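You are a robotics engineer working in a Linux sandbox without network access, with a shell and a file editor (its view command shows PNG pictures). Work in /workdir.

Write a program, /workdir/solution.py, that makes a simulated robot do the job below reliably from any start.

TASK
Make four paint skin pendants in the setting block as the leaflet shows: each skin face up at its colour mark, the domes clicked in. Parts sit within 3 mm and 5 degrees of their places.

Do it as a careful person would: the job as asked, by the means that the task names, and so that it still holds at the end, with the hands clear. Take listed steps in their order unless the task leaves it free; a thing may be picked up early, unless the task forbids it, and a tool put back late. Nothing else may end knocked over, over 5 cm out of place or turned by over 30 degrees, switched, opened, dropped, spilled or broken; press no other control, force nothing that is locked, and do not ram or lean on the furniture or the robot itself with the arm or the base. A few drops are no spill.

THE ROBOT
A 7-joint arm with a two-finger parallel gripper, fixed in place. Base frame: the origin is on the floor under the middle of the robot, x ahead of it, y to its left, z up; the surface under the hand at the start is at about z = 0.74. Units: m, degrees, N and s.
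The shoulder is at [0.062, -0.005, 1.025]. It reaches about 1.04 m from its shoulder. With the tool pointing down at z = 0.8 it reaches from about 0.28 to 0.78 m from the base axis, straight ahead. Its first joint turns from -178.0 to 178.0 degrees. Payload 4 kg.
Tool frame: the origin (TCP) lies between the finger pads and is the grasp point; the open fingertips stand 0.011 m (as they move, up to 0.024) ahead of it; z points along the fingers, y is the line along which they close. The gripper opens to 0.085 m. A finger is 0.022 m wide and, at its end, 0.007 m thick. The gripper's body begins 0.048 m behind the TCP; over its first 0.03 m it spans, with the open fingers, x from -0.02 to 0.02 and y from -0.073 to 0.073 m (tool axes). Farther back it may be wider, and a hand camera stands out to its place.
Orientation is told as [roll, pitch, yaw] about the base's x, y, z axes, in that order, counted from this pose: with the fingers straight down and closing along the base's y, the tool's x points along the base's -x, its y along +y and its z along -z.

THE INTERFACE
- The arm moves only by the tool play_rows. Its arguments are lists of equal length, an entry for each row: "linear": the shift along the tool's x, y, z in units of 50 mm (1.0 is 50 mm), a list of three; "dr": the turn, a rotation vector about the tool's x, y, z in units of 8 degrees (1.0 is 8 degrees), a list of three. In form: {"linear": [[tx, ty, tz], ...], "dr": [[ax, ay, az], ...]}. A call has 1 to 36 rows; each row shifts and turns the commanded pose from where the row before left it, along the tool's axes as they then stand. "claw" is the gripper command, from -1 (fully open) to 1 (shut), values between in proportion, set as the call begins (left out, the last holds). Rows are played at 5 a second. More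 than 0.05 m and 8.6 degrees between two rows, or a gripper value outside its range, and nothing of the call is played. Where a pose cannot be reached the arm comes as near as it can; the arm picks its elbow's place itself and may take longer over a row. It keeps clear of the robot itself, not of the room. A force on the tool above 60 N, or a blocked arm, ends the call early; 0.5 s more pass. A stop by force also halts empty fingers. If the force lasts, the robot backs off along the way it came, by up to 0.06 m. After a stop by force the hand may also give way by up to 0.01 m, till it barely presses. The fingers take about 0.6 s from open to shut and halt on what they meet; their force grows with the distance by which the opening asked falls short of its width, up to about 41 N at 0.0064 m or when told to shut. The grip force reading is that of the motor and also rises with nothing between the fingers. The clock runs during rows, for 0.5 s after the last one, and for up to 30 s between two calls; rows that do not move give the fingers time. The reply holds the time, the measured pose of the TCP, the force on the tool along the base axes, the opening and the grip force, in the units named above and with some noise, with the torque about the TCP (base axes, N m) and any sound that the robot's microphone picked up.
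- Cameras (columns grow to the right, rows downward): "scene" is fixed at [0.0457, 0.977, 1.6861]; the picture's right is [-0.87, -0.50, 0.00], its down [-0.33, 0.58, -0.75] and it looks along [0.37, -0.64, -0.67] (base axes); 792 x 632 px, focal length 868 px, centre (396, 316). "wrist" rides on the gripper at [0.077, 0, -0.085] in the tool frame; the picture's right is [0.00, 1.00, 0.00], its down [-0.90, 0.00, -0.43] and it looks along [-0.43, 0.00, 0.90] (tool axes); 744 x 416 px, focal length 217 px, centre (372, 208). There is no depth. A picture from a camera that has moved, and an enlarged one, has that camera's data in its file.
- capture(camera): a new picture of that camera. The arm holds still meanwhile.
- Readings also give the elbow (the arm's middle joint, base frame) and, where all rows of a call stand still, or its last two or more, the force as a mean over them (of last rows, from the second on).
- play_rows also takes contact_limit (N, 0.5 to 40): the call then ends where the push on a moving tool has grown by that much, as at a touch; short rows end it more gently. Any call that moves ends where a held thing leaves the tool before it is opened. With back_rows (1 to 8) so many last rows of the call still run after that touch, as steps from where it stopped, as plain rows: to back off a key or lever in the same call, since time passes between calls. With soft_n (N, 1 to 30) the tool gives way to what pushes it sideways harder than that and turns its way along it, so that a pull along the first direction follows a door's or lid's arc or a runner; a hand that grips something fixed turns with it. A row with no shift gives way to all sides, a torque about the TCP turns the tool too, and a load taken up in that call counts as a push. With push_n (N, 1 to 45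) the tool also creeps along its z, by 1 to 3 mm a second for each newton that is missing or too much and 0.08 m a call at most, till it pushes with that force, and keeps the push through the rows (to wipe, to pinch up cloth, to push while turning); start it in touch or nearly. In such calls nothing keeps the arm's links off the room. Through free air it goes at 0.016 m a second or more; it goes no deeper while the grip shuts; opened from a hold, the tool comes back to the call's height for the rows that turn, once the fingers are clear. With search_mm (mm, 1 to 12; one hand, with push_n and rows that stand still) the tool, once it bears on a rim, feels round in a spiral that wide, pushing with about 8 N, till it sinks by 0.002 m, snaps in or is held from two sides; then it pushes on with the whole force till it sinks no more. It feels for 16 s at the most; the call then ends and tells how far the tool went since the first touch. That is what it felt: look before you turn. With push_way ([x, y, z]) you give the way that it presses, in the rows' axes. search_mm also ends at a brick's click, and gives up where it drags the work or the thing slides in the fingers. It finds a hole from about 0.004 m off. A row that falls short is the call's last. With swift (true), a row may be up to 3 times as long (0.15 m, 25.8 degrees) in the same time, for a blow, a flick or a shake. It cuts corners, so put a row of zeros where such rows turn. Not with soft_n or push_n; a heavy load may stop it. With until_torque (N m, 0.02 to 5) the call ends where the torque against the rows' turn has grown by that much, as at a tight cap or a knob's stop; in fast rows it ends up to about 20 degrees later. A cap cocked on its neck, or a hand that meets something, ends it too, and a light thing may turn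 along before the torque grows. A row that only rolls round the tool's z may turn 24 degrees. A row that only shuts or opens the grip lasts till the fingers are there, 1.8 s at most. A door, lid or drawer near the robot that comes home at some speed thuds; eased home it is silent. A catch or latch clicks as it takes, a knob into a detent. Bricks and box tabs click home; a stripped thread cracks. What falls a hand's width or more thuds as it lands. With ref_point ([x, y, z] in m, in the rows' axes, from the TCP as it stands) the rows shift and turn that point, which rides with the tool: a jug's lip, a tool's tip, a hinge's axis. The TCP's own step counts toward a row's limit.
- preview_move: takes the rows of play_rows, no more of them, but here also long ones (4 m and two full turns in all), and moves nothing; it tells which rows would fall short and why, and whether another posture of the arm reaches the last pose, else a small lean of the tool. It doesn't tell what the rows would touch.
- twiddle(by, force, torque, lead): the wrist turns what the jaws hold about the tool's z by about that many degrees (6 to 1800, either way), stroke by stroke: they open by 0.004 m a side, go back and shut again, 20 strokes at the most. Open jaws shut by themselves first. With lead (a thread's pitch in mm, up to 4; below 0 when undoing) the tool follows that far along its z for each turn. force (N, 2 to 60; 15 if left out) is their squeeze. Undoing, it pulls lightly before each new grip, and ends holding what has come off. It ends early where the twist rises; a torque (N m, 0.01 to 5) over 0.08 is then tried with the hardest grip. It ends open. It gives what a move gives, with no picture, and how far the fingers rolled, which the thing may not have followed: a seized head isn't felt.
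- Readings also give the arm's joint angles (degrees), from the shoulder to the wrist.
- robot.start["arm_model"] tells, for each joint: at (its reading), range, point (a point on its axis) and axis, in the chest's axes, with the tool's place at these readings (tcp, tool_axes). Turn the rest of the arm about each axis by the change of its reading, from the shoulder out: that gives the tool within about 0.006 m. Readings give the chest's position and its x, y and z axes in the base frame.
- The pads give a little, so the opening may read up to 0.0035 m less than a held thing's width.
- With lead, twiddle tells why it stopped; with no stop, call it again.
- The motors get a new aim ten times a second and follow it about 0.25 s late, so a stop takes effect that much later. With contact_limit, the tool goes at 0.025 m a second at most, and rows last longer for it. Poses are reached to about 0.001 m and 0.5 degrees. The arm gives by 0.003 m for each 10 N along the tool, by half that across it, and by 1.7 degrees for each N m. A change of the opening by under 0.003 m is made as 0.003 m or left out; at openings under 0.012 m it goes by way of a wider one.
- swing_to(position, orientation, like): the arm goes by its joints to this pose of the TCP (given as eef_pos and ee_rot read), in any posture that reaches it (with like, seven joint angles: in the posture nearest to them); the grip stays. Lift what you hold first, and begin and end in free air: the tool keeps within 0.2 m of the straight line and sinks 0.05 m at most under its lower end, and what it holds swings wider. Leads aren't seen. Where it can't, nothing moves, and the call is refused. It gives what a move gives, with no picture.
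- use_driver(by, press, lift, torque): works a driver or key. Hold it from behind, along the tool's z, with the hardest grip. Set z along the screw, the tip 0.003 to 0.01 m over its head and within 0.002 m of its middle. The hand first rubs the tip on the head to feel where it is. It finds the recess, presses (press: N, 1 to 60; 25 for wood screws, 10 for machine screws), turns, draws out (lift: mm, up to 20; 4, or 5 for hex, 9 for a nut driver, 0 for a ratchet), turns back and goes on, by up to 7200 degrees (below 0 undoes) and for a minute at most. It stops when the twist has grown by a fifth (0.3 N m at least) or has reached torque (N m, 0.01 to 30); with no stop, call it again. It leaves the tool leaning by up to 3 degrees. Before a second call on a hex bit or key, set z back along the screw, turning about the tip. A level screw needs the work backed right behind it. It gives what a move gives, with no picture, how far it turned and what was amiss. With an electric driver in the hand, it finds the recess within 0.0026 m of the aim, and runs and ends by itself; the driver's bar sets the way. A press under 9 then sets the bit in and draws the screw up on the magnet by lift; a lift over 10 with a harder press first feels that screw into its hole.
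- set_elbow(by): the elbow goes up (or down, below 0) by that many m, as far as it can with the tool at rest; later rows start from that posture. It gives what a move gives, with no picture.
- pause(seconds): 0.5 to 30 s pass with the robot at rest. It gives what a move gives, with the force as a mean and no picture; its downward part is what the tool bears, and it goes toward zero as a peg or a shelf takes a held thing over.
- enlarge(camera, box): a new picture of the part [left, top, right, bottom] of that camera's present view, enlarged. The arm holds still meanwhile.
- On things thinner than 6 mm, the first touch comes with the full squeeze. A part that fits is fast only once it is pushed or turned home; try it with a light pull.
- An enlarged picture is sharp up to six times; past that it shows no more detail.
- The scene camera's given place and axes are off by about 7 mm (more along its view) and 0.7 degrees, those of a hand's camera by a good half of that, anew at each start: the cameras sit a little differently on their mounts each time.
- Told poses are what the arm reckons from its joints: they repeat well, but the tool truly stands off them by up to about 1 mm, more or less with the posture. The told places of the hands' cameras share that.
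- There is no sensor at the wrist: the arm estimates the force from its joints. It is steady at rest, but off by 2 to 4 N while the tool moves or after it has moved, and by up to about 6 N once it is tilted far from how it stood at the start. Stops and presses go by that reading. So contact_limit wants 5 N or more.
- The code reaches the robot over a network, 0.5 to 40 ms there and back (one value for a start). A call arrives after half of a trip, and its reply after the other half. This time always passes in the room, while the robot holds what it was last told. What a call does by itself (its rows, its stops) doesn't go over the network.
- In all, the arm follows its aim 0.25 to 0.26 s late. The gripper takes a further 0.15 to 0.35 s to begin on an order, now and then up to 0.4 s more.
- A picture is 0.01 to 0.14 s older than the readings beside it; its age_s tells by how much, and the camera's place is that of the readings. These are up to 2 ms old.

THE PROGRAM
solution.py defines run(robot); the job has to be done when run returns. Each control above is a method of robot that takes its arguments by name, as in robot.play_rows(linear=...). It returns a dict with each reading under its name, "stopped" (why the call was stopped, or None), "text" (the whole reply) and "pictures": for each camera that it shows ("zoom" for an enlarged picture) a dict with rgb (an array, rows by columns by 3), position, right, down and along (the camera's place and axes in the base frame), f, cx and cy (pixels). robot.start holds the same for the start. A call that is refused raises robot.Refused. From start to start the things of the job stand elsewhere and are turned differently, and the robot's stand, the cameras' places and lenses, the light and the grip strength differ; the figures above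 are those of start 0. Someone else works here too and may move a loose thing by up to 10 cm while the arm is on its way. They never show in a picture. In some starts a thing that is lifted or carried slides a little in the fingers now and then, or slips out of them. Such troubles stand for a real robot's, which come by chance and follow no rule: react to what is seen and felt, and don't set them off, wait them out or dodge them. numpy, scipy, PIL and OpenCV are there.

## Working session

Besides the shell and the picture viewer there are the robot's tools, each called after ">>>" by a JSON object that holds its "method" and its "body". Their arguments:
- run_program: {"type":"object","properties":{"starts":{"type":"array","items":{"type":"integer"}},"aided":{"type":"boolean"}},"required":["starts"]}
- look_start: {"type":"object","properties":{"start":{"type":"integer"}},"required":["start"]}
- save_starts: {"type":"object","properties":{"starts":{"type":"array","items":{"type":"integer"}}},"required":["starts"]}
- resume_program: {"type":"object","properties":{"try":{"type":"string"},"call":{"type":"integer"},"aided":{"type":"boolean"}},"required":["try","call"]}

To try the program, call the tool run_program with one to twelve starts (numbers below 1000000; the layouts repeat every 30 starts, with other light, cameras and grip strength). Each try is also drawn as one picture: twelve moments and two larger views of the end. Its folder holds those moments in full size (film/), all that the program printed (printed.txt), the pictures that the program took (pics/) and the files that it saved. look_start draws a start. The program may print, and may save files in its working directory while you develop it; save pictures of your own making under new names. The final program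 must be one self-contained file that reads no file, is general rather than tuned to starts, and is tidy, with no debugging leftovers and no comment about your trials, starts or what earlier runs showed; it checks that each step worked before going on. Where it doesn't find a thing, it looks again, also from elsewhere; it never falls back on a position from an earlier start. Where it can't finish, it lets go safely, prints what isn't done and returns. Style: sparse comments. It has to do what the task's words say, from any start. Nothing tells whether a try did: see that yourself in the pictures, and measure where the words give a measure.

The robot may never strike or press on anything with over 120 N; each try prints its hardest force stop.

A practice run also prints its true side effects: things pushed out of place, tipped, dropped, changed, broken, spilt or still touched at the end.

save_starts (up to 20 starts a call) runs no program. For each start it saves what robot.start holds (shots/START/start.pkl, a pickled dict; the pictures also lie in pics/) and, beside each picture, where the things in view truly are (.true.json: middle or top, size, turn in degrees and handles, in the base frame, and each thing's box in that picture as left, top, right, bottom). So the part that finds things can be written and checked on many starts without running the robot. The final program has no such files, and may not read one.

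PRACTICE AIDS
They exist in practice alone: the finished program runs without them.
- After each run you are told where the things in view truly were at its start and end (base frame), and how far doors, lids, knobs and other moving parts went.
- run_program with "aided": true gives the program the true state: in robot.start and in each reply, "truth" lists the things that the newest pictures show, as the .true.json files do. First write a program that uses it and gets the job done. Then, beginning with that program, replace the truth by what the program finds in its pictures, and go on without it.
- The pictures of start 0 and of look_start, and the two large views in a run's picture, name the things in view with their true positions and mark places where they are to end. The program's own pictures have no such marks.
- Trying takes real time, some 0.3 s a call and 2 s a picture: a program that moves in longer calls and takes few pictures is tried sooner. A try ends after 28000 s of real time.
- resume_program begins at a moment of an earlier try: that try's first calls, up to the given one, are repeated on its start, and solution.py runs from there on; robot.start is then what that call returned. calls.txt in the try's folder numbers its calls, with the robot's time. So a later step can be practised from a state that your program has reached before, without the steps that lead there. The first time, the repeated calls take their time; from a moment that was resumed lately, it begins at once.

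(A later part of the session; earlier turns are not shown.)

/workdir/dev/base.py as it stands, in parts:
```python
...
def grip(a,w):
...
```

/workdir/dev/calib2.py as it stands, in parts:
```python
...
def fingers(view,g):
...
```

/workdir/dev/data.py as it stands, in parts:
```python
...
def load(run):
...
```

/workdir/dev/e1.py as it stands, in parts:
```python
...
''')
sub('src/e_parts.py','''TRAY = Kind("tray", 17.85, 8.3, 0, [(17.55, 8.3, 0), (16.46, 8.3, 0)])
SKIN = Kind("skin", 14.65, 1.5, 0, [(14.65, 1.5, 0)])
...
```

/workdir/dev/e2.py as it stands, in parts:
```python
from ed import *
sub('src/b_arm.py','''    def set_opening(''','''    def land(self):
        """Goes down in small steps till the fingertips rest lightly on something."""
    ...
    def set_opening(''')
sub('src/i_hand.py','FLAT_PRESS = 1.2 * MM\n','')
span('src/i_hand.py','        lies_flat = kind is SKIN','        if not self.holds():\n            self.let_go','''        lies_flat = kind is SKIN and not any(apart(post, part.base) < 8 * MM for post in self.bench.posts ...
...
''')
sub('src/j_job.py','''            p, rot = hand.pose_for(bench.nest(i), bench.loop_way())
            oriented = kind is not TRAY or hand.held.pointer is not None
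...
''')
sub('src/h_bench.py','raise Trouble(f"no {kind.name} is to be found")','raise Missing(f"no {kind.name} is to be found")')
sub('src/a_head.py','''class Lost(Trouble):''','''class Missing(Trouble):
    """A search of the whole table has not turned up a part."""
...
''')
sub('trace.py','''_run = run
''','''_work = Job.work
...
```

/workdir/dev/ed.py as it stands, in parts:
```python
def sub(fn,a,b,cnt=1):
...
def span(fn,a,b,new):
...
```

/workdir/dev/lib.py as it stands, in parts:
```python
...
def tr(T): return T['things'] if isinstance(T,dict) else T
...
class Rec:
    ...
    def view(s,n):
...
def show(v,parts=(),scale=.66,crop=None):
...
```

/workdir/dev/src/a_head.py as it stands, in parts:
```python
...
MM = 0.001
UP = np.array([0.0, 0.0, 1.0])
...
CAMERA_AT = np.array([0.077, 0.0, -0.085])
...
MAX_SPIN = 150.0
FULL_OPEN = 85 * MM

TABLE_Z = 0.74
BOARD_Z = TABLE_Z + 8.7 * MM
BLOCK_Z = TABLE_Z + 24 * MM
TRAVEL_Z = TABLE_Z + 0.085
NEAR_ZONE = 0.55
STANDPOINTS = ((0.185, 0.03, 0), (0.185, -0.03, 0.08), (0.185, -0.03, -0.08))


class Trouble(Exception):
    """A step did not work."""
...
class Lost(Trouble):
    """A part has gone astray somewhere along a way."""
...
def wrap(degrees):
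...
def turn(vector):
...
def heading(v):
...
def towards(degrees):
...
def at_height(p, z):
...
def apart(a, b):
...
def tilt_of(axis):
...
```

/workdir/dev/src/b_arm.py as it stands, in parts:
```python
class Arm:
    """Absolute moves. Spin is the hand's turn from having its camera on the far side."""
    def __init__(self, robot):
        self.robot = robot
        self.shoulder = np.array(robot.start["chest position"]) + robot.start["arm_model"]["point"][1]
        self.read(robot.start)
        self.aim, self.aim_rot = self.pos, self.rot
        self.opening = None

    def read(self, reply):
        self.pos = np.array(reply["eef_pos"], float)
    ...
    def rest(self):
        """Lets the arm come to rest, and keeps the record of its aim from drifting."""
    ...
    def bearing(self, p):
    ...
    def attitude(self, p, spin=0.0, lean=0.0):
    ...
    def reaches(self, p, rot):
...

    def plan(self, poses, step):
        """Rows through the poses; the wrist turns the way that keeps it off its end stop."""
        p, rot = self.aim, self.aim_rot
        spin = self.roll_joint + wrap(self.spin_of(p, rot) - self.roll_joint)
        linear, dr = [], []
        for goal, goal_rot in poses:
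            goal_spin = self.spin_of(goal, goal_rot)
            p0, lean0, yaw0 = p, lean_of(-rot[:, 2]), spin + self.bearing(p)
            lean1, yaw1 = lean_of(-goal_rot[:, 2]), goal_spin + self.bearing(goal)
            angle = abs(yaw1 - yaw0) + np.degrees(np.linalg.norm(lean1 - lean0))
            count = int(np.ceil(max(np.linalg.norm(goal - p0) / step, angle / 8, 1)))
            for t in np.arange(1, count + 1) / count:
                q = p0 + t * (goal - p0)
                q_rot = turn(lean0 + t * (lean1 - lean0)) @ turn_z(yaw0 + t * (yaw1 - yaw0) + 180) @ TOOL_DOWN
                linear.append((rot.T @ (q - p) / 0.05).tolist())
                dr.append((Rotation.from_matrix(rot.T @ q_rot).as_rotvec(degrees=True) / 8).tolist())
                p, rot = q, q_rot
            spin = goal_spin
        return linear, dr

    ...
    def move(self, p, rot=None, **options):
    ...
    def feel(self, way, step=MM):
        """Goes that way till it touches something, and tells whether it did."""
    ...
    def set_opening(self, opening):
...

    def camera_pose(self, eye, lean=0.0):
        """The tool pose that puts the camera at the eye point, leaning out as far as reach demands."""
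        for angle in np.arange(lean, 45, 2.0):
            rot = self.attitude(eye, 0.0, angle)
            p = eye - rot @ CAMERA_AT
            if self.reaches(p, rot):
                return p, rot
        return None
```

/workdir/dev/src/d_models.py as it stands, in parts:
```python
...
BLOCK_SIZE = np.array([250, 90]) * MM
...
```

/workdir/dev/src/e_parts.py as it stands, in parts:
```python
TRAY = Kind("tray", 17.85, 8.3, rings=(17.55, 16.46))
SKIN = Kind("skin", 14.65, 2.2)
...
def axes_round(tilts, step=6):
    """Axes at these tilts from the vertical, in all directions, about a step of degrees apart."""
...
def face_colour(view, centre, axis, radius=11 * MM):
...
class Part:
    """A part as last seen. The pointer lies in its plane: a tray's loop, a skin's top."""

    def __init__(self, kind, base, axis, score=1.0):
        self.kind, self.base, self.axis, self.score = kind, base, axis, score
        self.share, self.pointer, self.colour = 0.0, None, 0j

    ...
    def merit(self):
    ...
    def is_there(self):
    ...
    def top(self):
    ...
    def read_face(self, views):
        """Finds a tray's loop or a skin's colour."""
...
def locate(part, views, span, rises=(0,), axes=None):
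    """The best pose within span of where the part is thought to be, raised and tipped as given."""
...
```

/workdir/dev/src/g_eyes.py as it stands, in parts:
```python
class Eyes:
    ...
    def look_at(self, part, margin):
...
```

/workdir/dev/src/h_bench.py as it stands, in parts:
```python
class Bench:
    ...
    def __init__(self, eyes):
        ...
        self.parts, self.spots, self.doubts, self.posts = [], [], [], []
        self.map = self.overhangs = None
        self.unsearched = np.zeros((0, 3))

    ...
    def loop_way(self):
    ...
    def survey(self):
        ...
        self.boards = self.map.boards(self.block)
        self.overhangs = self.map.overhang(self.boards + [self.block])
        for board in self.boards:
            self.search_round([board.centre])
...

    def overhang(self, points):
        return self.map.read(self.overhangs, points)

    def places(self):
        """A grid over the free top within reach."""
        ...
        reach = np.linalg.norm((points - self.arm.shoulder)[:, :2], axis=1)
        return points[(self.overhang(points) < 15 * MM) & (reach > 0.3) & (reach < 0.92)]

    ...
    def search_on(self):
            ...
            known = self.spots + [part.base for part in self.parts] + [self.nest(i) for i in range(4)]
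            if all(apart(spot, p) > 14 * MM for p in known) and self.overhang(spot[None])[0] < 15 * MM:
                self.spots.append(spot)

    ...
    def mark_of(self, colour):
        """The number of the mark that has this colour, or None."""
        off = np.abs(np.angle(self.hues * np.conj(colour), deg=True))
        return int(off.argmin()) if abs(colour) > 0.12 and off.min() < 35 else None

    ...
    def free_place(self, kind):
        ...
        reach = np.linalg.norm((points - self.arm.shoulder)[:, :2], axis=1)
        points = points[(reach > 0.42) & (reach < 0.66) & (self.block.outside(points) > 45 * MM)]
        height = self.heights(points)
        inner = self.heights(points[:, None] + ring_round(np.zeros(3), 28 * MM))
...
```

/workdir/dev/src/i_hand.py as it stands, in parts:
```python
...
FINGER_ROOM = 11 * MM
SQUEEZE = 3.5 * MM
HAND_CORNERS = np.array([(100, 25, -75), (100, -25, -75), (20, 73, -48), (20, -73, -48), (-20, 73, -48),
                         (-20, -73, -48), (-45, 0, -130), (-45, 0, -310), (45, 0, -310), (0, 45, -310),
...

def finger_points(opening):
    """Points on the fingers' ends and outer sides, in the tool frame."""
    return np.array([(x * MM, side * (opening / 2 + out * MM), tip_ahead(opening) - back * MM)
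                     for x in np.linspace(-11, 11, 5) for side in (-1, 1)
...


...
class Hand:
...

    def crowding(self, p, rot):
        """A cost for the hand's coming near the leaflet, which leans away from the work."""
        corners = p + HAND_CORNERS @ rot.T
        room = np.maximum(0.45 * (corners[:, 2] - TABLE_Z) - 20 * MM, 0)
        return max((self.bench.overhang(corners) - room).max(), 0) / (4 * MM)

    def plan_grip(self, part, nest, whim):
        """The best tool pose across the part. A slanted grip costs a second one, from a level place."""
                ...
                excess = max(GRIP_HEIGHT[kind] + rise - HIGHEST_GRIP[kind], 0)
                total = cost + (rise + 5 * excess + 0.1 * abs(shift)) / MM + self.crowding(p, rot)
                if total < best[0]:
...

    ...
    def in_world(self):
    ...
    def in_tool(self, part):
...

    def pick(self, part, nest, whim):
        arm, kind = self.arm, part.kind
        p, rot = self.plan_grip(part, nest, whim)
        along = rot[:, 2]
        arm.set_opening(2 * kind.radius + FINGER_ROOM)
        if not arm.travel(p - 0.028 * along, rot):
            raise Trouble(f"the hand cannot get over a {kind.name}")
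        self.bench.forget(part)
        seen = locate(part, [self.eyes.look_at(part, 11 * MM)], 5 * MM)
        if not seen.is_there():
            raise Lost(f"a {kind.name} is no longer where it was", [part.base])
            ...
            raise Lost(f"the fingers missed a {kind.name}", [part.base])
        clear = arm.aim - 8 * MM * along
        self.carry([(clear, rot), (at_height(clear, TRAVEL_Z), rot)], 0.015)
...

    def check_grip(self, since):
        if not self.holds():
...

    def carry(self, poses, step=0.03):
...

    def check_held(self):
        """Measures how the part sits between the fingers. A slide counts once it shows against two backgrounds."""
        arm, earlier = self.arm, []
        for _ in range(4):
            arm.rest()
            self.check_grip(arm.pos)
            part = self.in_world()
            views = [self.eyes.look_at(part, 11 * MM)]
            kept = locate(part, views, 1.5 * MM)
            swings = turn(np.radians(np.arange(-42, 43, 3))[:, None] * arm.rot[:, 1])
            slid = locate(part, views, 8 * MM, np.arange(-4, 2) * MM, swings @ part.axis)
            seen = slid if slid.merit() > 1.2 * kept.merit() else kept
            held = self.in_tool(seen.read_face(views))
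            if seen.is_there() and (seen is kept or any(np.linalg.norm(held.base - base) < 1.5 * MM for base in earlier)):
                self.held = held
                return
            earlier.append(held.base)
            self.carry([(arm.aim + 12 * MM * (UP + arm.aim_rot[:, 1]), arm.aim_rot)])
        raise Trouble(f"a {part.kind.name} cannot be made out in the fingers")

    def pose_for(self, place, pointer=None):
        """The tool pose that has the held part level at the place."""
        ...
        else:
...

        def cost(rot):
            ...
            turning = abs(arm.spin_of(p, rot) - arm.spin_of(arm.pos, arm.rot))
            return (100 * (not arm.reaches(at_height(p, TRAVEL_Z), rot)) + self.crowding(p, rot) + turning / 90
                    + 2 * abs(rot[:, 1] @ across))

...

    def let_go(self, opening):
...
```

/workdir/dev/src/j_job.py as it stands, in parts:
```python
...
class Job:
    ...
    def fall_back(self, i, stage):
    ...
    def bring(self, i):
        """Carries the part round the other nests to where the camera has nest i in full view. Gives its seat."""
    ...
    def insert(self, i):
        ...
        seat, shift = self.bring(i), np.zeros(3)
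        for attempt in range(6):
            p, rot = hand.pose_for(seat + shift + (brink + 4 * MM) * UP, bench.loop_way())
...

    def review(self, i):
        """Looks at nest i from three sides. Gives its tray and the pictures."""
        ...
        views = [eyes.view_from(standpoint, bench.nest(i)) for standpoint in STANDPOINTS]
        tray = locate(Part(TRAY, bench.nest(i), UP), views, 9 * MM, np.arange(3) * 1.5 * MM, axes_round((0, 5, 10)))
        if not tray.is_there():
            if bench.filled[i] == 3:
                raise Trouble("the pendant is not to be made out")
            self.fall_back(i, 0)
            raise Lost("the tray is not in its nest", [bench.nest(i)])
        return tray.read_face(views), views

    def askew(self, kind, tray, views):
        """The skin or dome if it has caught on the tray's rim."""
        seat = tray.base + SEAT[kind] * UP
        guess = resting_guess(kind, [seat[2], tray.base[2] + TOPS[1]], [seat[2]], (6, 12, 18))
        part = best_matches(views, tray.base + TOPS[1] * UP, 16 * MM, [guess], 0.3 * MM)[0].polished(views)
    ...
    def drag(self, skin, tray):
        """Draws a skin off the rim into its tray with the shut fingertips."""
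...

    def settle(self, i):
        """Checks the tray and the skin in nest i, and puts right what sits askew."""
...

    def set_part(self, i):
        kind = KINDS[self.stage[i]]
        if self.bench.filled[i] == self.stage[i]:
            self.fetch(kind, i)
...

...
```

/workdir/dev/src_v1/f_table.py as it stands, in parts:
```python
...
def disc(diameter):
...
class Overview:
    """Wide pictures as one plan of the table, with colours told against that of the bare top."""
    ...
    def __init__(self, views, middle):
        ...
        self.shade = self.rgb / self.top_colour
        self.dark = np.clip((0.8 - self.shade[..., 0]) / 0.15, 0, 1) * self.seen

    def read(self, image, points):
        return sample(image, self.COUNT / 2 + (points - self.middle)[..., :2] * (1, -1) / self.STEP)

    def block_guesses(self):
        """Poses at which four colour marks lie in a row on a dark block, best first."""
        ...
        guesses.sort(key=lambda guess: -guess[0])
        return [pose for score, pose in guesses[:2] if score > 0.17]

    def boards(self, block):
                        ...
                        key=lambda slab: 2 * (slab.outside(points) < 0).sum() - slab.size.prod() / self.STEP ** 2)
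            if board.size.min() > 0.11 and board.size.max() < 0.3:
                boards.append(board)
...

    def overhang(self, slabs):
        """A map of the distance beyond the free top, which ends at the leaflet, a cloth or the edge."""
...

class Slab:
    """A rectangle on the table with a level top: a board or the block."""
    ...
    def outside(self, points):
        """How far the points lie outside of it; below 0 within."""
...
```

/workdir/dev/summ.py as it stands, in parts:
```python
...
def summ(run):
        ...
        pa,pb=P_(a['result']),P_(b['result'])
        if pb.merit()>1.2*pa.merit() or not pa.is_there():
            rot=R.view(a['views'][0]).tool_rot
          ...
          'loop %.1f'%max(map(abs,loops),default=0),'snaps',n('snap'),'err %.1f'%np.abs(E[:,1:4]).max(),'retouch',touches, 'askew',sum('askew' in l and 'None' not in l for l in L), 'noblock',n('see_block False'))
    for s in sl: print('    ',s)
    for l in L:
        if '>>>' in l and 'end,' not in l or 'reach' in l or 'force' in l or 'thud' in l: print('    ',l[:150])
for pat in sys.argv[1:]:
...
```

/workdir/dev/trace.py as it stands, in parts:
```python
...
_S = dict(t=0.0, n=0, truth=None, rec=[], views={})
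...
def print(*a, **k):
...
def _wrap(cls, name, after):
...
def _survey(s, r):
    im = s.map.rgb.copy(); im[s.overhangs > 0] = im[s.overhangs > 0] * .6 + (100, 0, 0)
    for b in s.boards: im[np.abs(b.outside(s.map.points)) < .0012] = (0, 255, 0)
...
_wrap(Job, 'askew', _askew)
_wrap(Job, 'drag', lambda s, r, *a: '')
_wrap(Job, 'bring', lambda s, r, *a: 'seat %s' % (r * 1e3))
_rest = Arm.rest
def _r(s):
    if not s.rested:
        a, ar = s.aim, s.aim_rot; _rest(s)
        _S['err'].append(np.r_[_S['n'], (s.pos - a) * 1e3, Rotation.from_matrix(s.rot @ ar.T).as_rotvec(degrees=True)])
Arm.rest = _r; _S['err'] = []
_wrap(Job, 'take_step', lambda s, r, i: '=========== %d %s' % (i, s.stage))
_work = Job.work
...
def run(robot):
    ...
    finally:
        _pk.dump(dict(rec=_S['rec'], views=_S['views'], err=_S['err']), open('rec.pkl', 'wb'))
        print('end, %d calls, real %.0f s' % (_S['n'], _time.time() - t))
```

View /workdir/dev/m1.png

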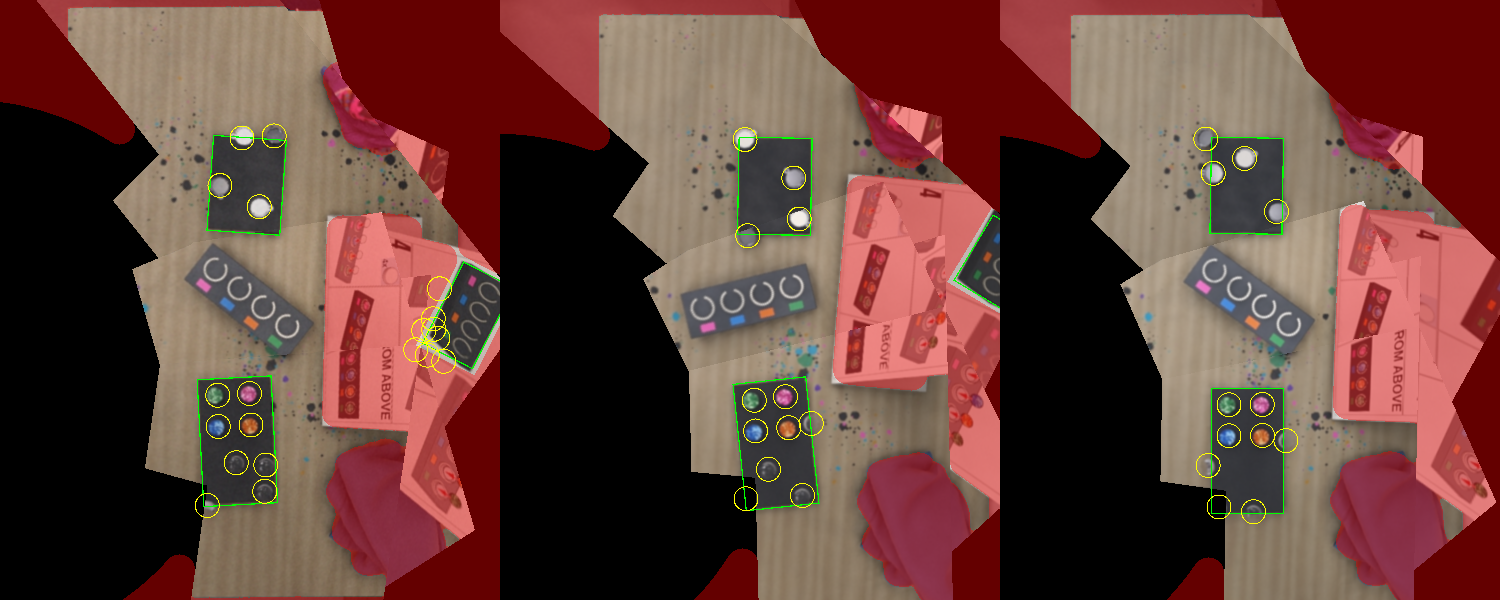

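```bash
cd /workdir/dev; cat > e4.py <<'E'
from ed import *
# ---- table
sub('src/f_table.py','''        self.dark = np.clip((0.8 - self.shade[..., 0]) / 0.15, 0, 1) * self.seen
''','''        self.dark = np.clip((0.8 - self.shade[..., 0]) / 0.15, 0, 1) * self.seen
        self.level = self.shade.mean(2)
        self.bare = (np.ptp(self.shade, axis=2) < 0.13 * self.level) & (np.abs(self.level - 0.9) < 0.4)
''')
sub('src/f_table.py','''    def block_guesses(self):''','''    def on_table(self, slab):
        """Whether bare top lies round the slab, as it does not round the leaflet's drawings."""
        band = self.seen & (np.abs(slab.outside(self.points) - 25 * MM) < 10 * MM)
        return self.bare[band].sum() > 0.35 * band.sum()

    def block_guesses(self):''')
sub('src/f_table.py','''if score > 0.17]''','''if score > 0.17 and self.on_table(Slab(pose[:3], pose[3], BLOCK_SIZE))]''')
sub('src/f_table.py','guesses[:2]','guesses[:3]')
sub('src/f_table.py','board.size.max() < 0.3:','board.size.max() < 0.3 and self.on_table(board):')
span('src/f_table.py','    def overhang(self, slabs):','class Slab','''    def free_top(self, slabs):
        """A map of the free top, which ends at the leaflet, a cloth or the table's edge."""
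        free = cv2.morphologyEx(self.bare.astype(np.uint8), cv2.MORPH_OPEN, disc(5))
        for slab in slabs:
            free |= slab.outside(self.points) < 10 * MM
        free |= np.linalg.norm(self.points[..., :2], axis=2) < NEAR_ZONE
        labels = ndimage.label(cv2.morphologyEx(free, cv2.MORPH_CLOSE, disc(31)))[0]
        return labels == labels[self.COUNT // 2, self.COUNT // 2]

    def leaflet_foot(self, free):
        """The outward normal of the line along the leaflet's foot, and that line's distance from the robot."""
        paper = (self.points[ndimage.binary_opening(~free & (self.level > 0.7), iterations=3)] - self.middle)[:, :2]
        distance = np.linalg.norm(paper, axis=1)
        if not len(paper):
            return NO_FENCE
        normal = towards(heading(paper[distance < distance.min() + 15 * MM].mean(0)))
        return normal, normal @ self.middle + distance.min()


''')
sub('src/a_head.py','''FULL_OPEN = 85 * MM
''','''FULL_OPEN = 85 * MM
HAND_CORNERS = np.array([(100, 25, -75), (100, -25, -75), (20, 73, -48), (20, -73, -48), (-20, 73, -48),
                         (-20, -73, -48), (-45, 0, -130), (-45, 0, -310), (45, 0, -310), (0, 45, -310),
                         (0, -45, -310)]) * MM
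''')
sub('src/a_head.py','NEAR_ZONE = 0.55\n','NEAR_ZONE = 0.55\nNO_FENCE = np.zeros(3), 1.0\n')
span('src/i_hand.py','HAND_CORNERS =','\n\ndef finger_points','')
span('src/i_hand.py','    def crowding(','    def plan_grip','')
sub('src/i_hand.py','0.1 * abs(shift)) / MM + self.crowding(p, rot)','0.1 * abs(shift) + arm.crowding(p, rot) / 4) / MM')
sub('src/i_hand.py','''+ self.crowding(p, rot) + turning / 90
                    + 2''','''+ arm.crowding(p, rot) / (4 * MM)
                    + turning / 90 + 2''')
# ---- arm
sub('src/b_arm.py','''        self.opening = None

''','''        self.opening, self.fence = None, NO_FENCE

''')
sub('src/b_arm.py','''    def plan(self''','''    def crowding(self, p, rot):
        """How far the hand intrudes on the plane of the leaflet, which leans away from its foot."""
        corners, (normal, distance) = p + HAND_CORNERS @ rot.T, self.fence
        return max((corners @ normal - distance - 0.45 * (corners[:, 2] - TABLE_Z)).max() + 20 * MM, 0)

    def plan(self''')
span('src/b_arm.py','    def camera_pose',None,'''    def camera_pose(self, eye, lean):
        """The tool pose that puts the camera at the eye point. It leans out as far as reach demands,
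        and stands back as far as the leaflet does."""
        for back in np.arange(0, 0.15, 0.015):
            for angle in np.arange(lean + 200 * back, 45, 2.0):
                rot = self.attitude(eye, 0.0, angle)
                p = eye - rot @ CAMERA_AT - back * towards(self.bearing(eye))
                if self.reaches(p, rot) and not self.crowding(p, rot):
                    return p, rot
        return None
''')
# ---- bench
sub('src/h_bench.py','self.map = self.overhangs = None','self.map = self.free = None')
sub('src/h_bench.py','''        self.overhangs = self.map.overhang(self.boards + [self.block])
''','''        free = self.map.free_top(self.boards + [self.block])
        self.arm.fence = self.map.leaflet_foot(free)
        self.free = cv2.dilate(free.astype(np.float32), disc(15))
''')
span('src/h_bench.py','    def overhang(','    def places','''    def on_free_top(self, points):
        return self.map.read(self.free, points) > 0.5

''')
sub('src/h_bench.py','(self.overhang(points) < 15 * MM) &','self.on_free_top(points) &')
sub('src/h_bench.py','self.overhang(spot[None])[0] < 15 * MM','self.on_free_top(spot[None])[0]')
sub('src/h_bench.py','abs(colour) > 0.12','abs(colour) > 0.17')
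sub('src/h_bench.py','''        points = points[(reach > 0.42) & (reach < 0.66) & (self.block.outside(points) > 45 * MM)]
''','''        clear = (self.block.outside(points) > 45 * MM) & (points @ self.arm.fence[0] < self.arm.fence[1] - 80 * MM)
        points = points[(reach > 0.42) & (reach < 0.66) & clear]
''')
sub('src/e_parts.py',"The pointer lies in its plane: a tray's loop, a skin's top.","A tray's pointer is the direction of its loop.")
# ---- hand
span('src/i_hand.py','    def pick(self','        arm.set_opening(2 * kind.radius + FINGER_ROOM)','''    def grip(self, part, nest, whim):
        """Looks at the part once more from close by, and shuts the fingers on it."""
        arm, kind = self.arm, part.kind
        p, rot = self.plan_grip(part, nest, whim)
        along = rot[:, 2]
''')
span('src/i_hand.py','        clear = arm.aim - 8 * MM * along','    def check_grip','''
    def pick(self, part, nest, whim):
        self.grip(part, nest, whim)
        arm, rot = self.arm, self.arm.aim_rot
        clear = arm.aim - 8 * MM * rot[:, 2]
        high = at_height(clear, TRAVEL_Z)
        self.carry([(clear, rot), (high, rot), (high - arm.crowding(high, rot) * arm.fence[0], rot)], 0.015)
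        self.check_held()

''')
span('src/i_hand.py','    def check_held','    def pose_for','''    def check_held(self):
        """Measures how the part sits between the fingers. The greater a slide, the more clearly it has to show."""
        arm = self.arm
        for _ in range(3):
            arm.rest()
            self.check_grip(arm.pos)
            part = self.in_world()
            views = [self.eyes.look_at(part, 11 * MM)]
            kept = locate(part, views, 1.5 * MM)
            swings = turn(np.radians(np.arange(-42, 43, 3))[:, None] * arm.rot[:, 1])
            slid = locate(part, views, 8 * MM, np.arange(-4, 2) * MM, swings @ part.axis)
            change = np.linalg.norm(slid.base - part.base) / (20 * MM) + 0.6 * np.linalg.norm(slid.axis - part.axis)
            seen = slid if slid.merit() > (1.15 + change) * kept.merit() else kept
            if seen.is_there():
                self.held = self.in_tool(seen.read_face(views))
                return
            self.carry([(arm.aim + 12 * MM * (UP + arm.aim_rot[:, 1]), arm.aim_rot)])
        raise Trouble(f"a {part.kind.name} cannot be made out in the fingers")

''')
# ---- job
span('src/j_job.py','        for attempt in range(6):','    def review','''        for attempt in range(5):
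            p, rot = hand.pose_for(seat + shift + (brink + 4 * MM) * UP, bench.loop_way())
            hover = 10 * MM if apart(arm.aim, p) > 5 * MM else 0
            hand.carry([(p + hover * UP, rot)], 0.02)
            arm.feel(-(hover + 13 * MM) * UP)
            arm.rest()
            hand.check_grip(arm.pos)
            miss = hand.in_world().base - seat
            centred = np.hypot(*miss[:2]) < 0.7 * MM
            if miss[2] < brink + 6 * MM and centred if kind is SKIN else miss[2] < 0.6 * brink:
                hand.let_go(2 * kind.radius + 7 * MM)
                return
            if kind is TRAY and miss[2] > brink + 4 * MM:
                bench.spots.append(seat)
                raise Trouble("something lies in the nest")
            shift = 0.7 * MM * towards(137.0 * attempt) if centred else shift - 0.5 * at_height(miss, 0)
            if attempt == 1 and kind is not SKIN:
                seat, shift = self.bring(i), np.zeros(3)
        raise Trouble(f"the {kind.name} does not go in")

''')
span('src/j_job.py','        tray = locate(Part(TRAY, bench.nest(i), UP), views, 9','        return tray.read_face','''        if bench.filled[i] == 3:
            tray = locate(Part(TRAY, bench.nest(i), UP), views, 9 * MM)
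            if not tray.is_there():
                raise Trouble("the pendant is not to be made out")
        else:
            tray = locate(Part(TRAY, bench.nest(i), UP), views, 9 * MM, np.arange(3) * 1.5 * MM, axes_round((0, 5, 10)))
            if not tray.is_there():
                self.fall_back(i, 0)
                raise Lost("the tray is not in its nest", [bench.nest(i)])
''')
span('src/j_job.py','    def settle','    def set_part','''    def straighten(self, tray):
        """Turns a tray where it lies till its loop points the right way."""
        hand = self.hand
        hand.grip(tray, tray.base, 0)
        self.arm.move(*hand.pose_for(hand.in_world().base, self.bench.loop_way()))
        hand.let_go(2 * TRAY.radius + 7 * MM)

    def settle(self, i):
        """Checks the tray and the skin in nest i, and puts right what sits askew."""
        bench = self.bench
        for _ in range(4):
            tray, views = self.review(i)
            nest, count = bench.nest(i), bench.filled[i]
            skin = count == 2 and self.askew(SKIN, tray, views)
            if skin and bench.mark_of(skin.colour) == i:
                self.drag(skin, tray)
                continue
            colours = sorted((face_colour(view, tray.base + TRAY.wall * UP, UP, 8 * MM) for view in views), key=abs)
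            if bench.mark_of(colours[1]) == i:
                bench.filled[i] = max(count, 2)
            elif count == 2:
                self.fall_back(i, 1)
                raise Lost("the skin is not in its tray", [nest])
            if tray.pointer is None or apart(tray.base, nest) > 2.8 * MM or tilt_of(tray.axis) > 2.6:
                if count < 3:
                    self.fall_back(i, 0)
                    bench.parts.append(tray)
                raise Trouble("the tray sits askew")
            if abs(wrap(heading(tray.pointer) - heading(bench.loop_way()))) < (2.5 if count == 1 else 3.5):
                return
            self.straighten(tray)
        raise Trouble("a part stays askew")

''')
sub('src/j_job.py','''        if self.bench.filled[i] == self.stage[i]:''','''        if self.bench.filled[i] <= self.stage[i]:''')
sub('src/j_job.py','''        if self.bench.filled[i] <= self.stage[i]:''','''        if self.bench.filled[i] == self.stage[i]:''')
# ---- trace
sub('trace.py','im[s.overhangs > 0] = im[s.overhangs > 0] * .6 + (100, 0, 0)','im[s.free < .5] = im[s.free < .5] * .6 + (100, 0, 0); im[np.abs(s.map.points @ s.arm.fence[0] - s.arm.fence[1]) < .002] = (0, 255, 255); _S["fence"] = s.arm.fence')
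sub('trace.py',"_wrap(Job, 'drag', lambda s, r, *a: '')","""_wrap(Job, 'drag', lambda s, r, *a: '')
_wrap(Job, 'straighten', lambda s, r, *a: '')
_plan = Arm.plan; _S['path'] = []
def _pl(s, poses, step):
    lin, dr = _plan(s, poses, step); p, rot = s.aim, s.aim_rot
    for l, d in zip(lin, dr):
        p = p + rot @ l * 0.05; rot = rot @ turn(np.radians(d) * 8); _S['path'].append(np.r_[_S['n'], p, rot.ravel()])
    return lin, dr
Arm.plan = _pl""")
sub('trace.py',"err=_S['err'])","err=_S['err'], path=_S['path'], fence=_S.get('fence'))")
sub('summ.py',"if pb.merit()>1.2*pa.merit() or not pa.is_there():","ch_=np.linalg.norm(pb.base-a['part']['base'])/.02+.6*np.linalg.norm(pb.axis-a['part']['axis'])\n        if pb.merit()>(1.15+ch_)*pa.merit() and ch_>.13 or not pa.is_there():")
sub('summ.py',"    for s in sl: print","""    D=pickle.load(open(run+'/rec.pkl','rb')); seen={}
    for v in R.views.values():
        for t in tr(v['truth'] or []):
            if not any(k in t['name'] for k in ('dome','disc')) and t['name']!='pendant tray': seen.setdefault(t['name'],[]).append(t)
    moved={k:round(max(np.linalg.norm(np.array(t['centre'])-ts[0]['centre']) for t in ts)*1e3) for k,ts in seen.items()}
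    line='    moved %s'%{k:m for k,m in moved.items() if m>1}
    if 'pendant leaflet' in seen and D.get('path'):
        t=seen['pendant leaflet'][0]; nrm=towards(t['yaw']+90.); foot=np.array(t['centre'])-.0965*nrm
        Pth=np.array(D['path']); C=Pth[:,None,1:4]+np.einsum('nij,kj->nki',Pth[:,4:].reshape(-1,3,3),np.vstack([HAND_CORNERS,[(0,.05,.02),(0,-.05,.02)]]))
        a,b,h=(C-foot)@nrm,np.abs((C-foot)@np.cross(UP,nrm)),C[...,2]-TABLE_Z
        d=np.maximum(np.maximum((.51*h-a)*.89,b-.21),h-.265); k=d.min(1).argmin()
        line+=' leaflet clear %.0f @%d fence err %.0f mm %.0f deg'%(d.min()*1e3,Pth[k,0],(D['fence'][1]-foot@D['fence'][0])*1e3,wrap(heading(D['fence'][0])-heading(nrm)))
    print(line,[l.split('survey')[1] for l in L if ' survey ' in l])
    for s in sl: print""")
sub('summ.py',"or 'thud' in l","or 'thud' in l or 'straighten' in l or 'drag' in l")
E
python e4.py; ./build.sh trace.py; cat > t28.py <<'E'
from lib import *
for r in sorted(glob.glob('/workdir/runs/019*')+glob.glob('/workdir/runs/01[35]*')):
    R=Rec(r); caps=[int(l.split()[0]) for l in open(r+'/calls.txt') if l.split()[-1]=='capture'][:4]
    V=[R.view(n) for n in caps]; T={t['name']:t for n in caps for t in tr(R.views[n]['truth'])}
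    b=T['setting block']; block=Slab(np.array(b['centre']),b['yaw'],BLOCK_SIZE)
    def frac(M,slab):
        band = M.seen & (np.abs(slab.outside(M.points) - 25 * MM) < 10 * MM); return round(M.bare[band].mean(),2)
    M0=Overview(V[:1],at_height(V[0].eye,BLOCK_Z)); g=M0.block_guesses()
    M=Overview(V[1:],at_height(block.centre,BOARD_Z-2*MM)); ot=Overview.on_table; Overview.on_table=lambda s,x:True; allb=M.boards(block); Overview.on_table=ot
    B=M.boards(block); n,d=M.leaflet_foot(M.free_top(B+[block]))
    t=T['pendant leaflet']; nrm=towards(t['yaw']+90.); foot=np.array(t['centre'])-.0965*nrm
    print(r[14:],len(g),frac(M0,block),[frac(M,x) for x in allb],'fence %.0f %.1f'%((d-foot@n)*1e3,wrap(heading(n)-heading(nrm))))
E
python t28.py
```

```text
1570 /workdir/solution.py
013_start0 0 0.71 [np.float64(0.92), np.float64(0.95)] fence -6 -0.2
013_start38 1 0.94 [np.float64(0.93), np.float64(0.94)] fence 1 -0.1
013_start53 0 0.71 [np.float64(0.96), np.float64(0.95)] fence 6 -0.6
015_start0 0 0.72 [np.float64(0.93), np.float64(0.95)] fence -6 -0.2
015_start38 1 0.94 [np.float64(0.93), np.float64(0.96)] fence 1 -0.1
019_start61 2 0.79 [np.float64(0.94), np.float64(0.9)] fence -2 1.0
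019_start62 1 0.79 [np.float64(0.97), np.float64(0.93)] fence -5 0.0
019_start63 0 0.89 [np.float64(0.94), np.float64(0.95)] fence 1 0.7
019_start64 1 0.86 [np.float64(0.95), np.float64(0.01), np.float64(0.95)] fence -0 0.7
019_start65 1 0.93 [np.float64(0.97), np.float64(0.0), np.float64(0.93)] fence -2 0.4
019_start66 0 0.87 [np.float64(0.92), np.float64(0.96)] fence 3 0.0
```

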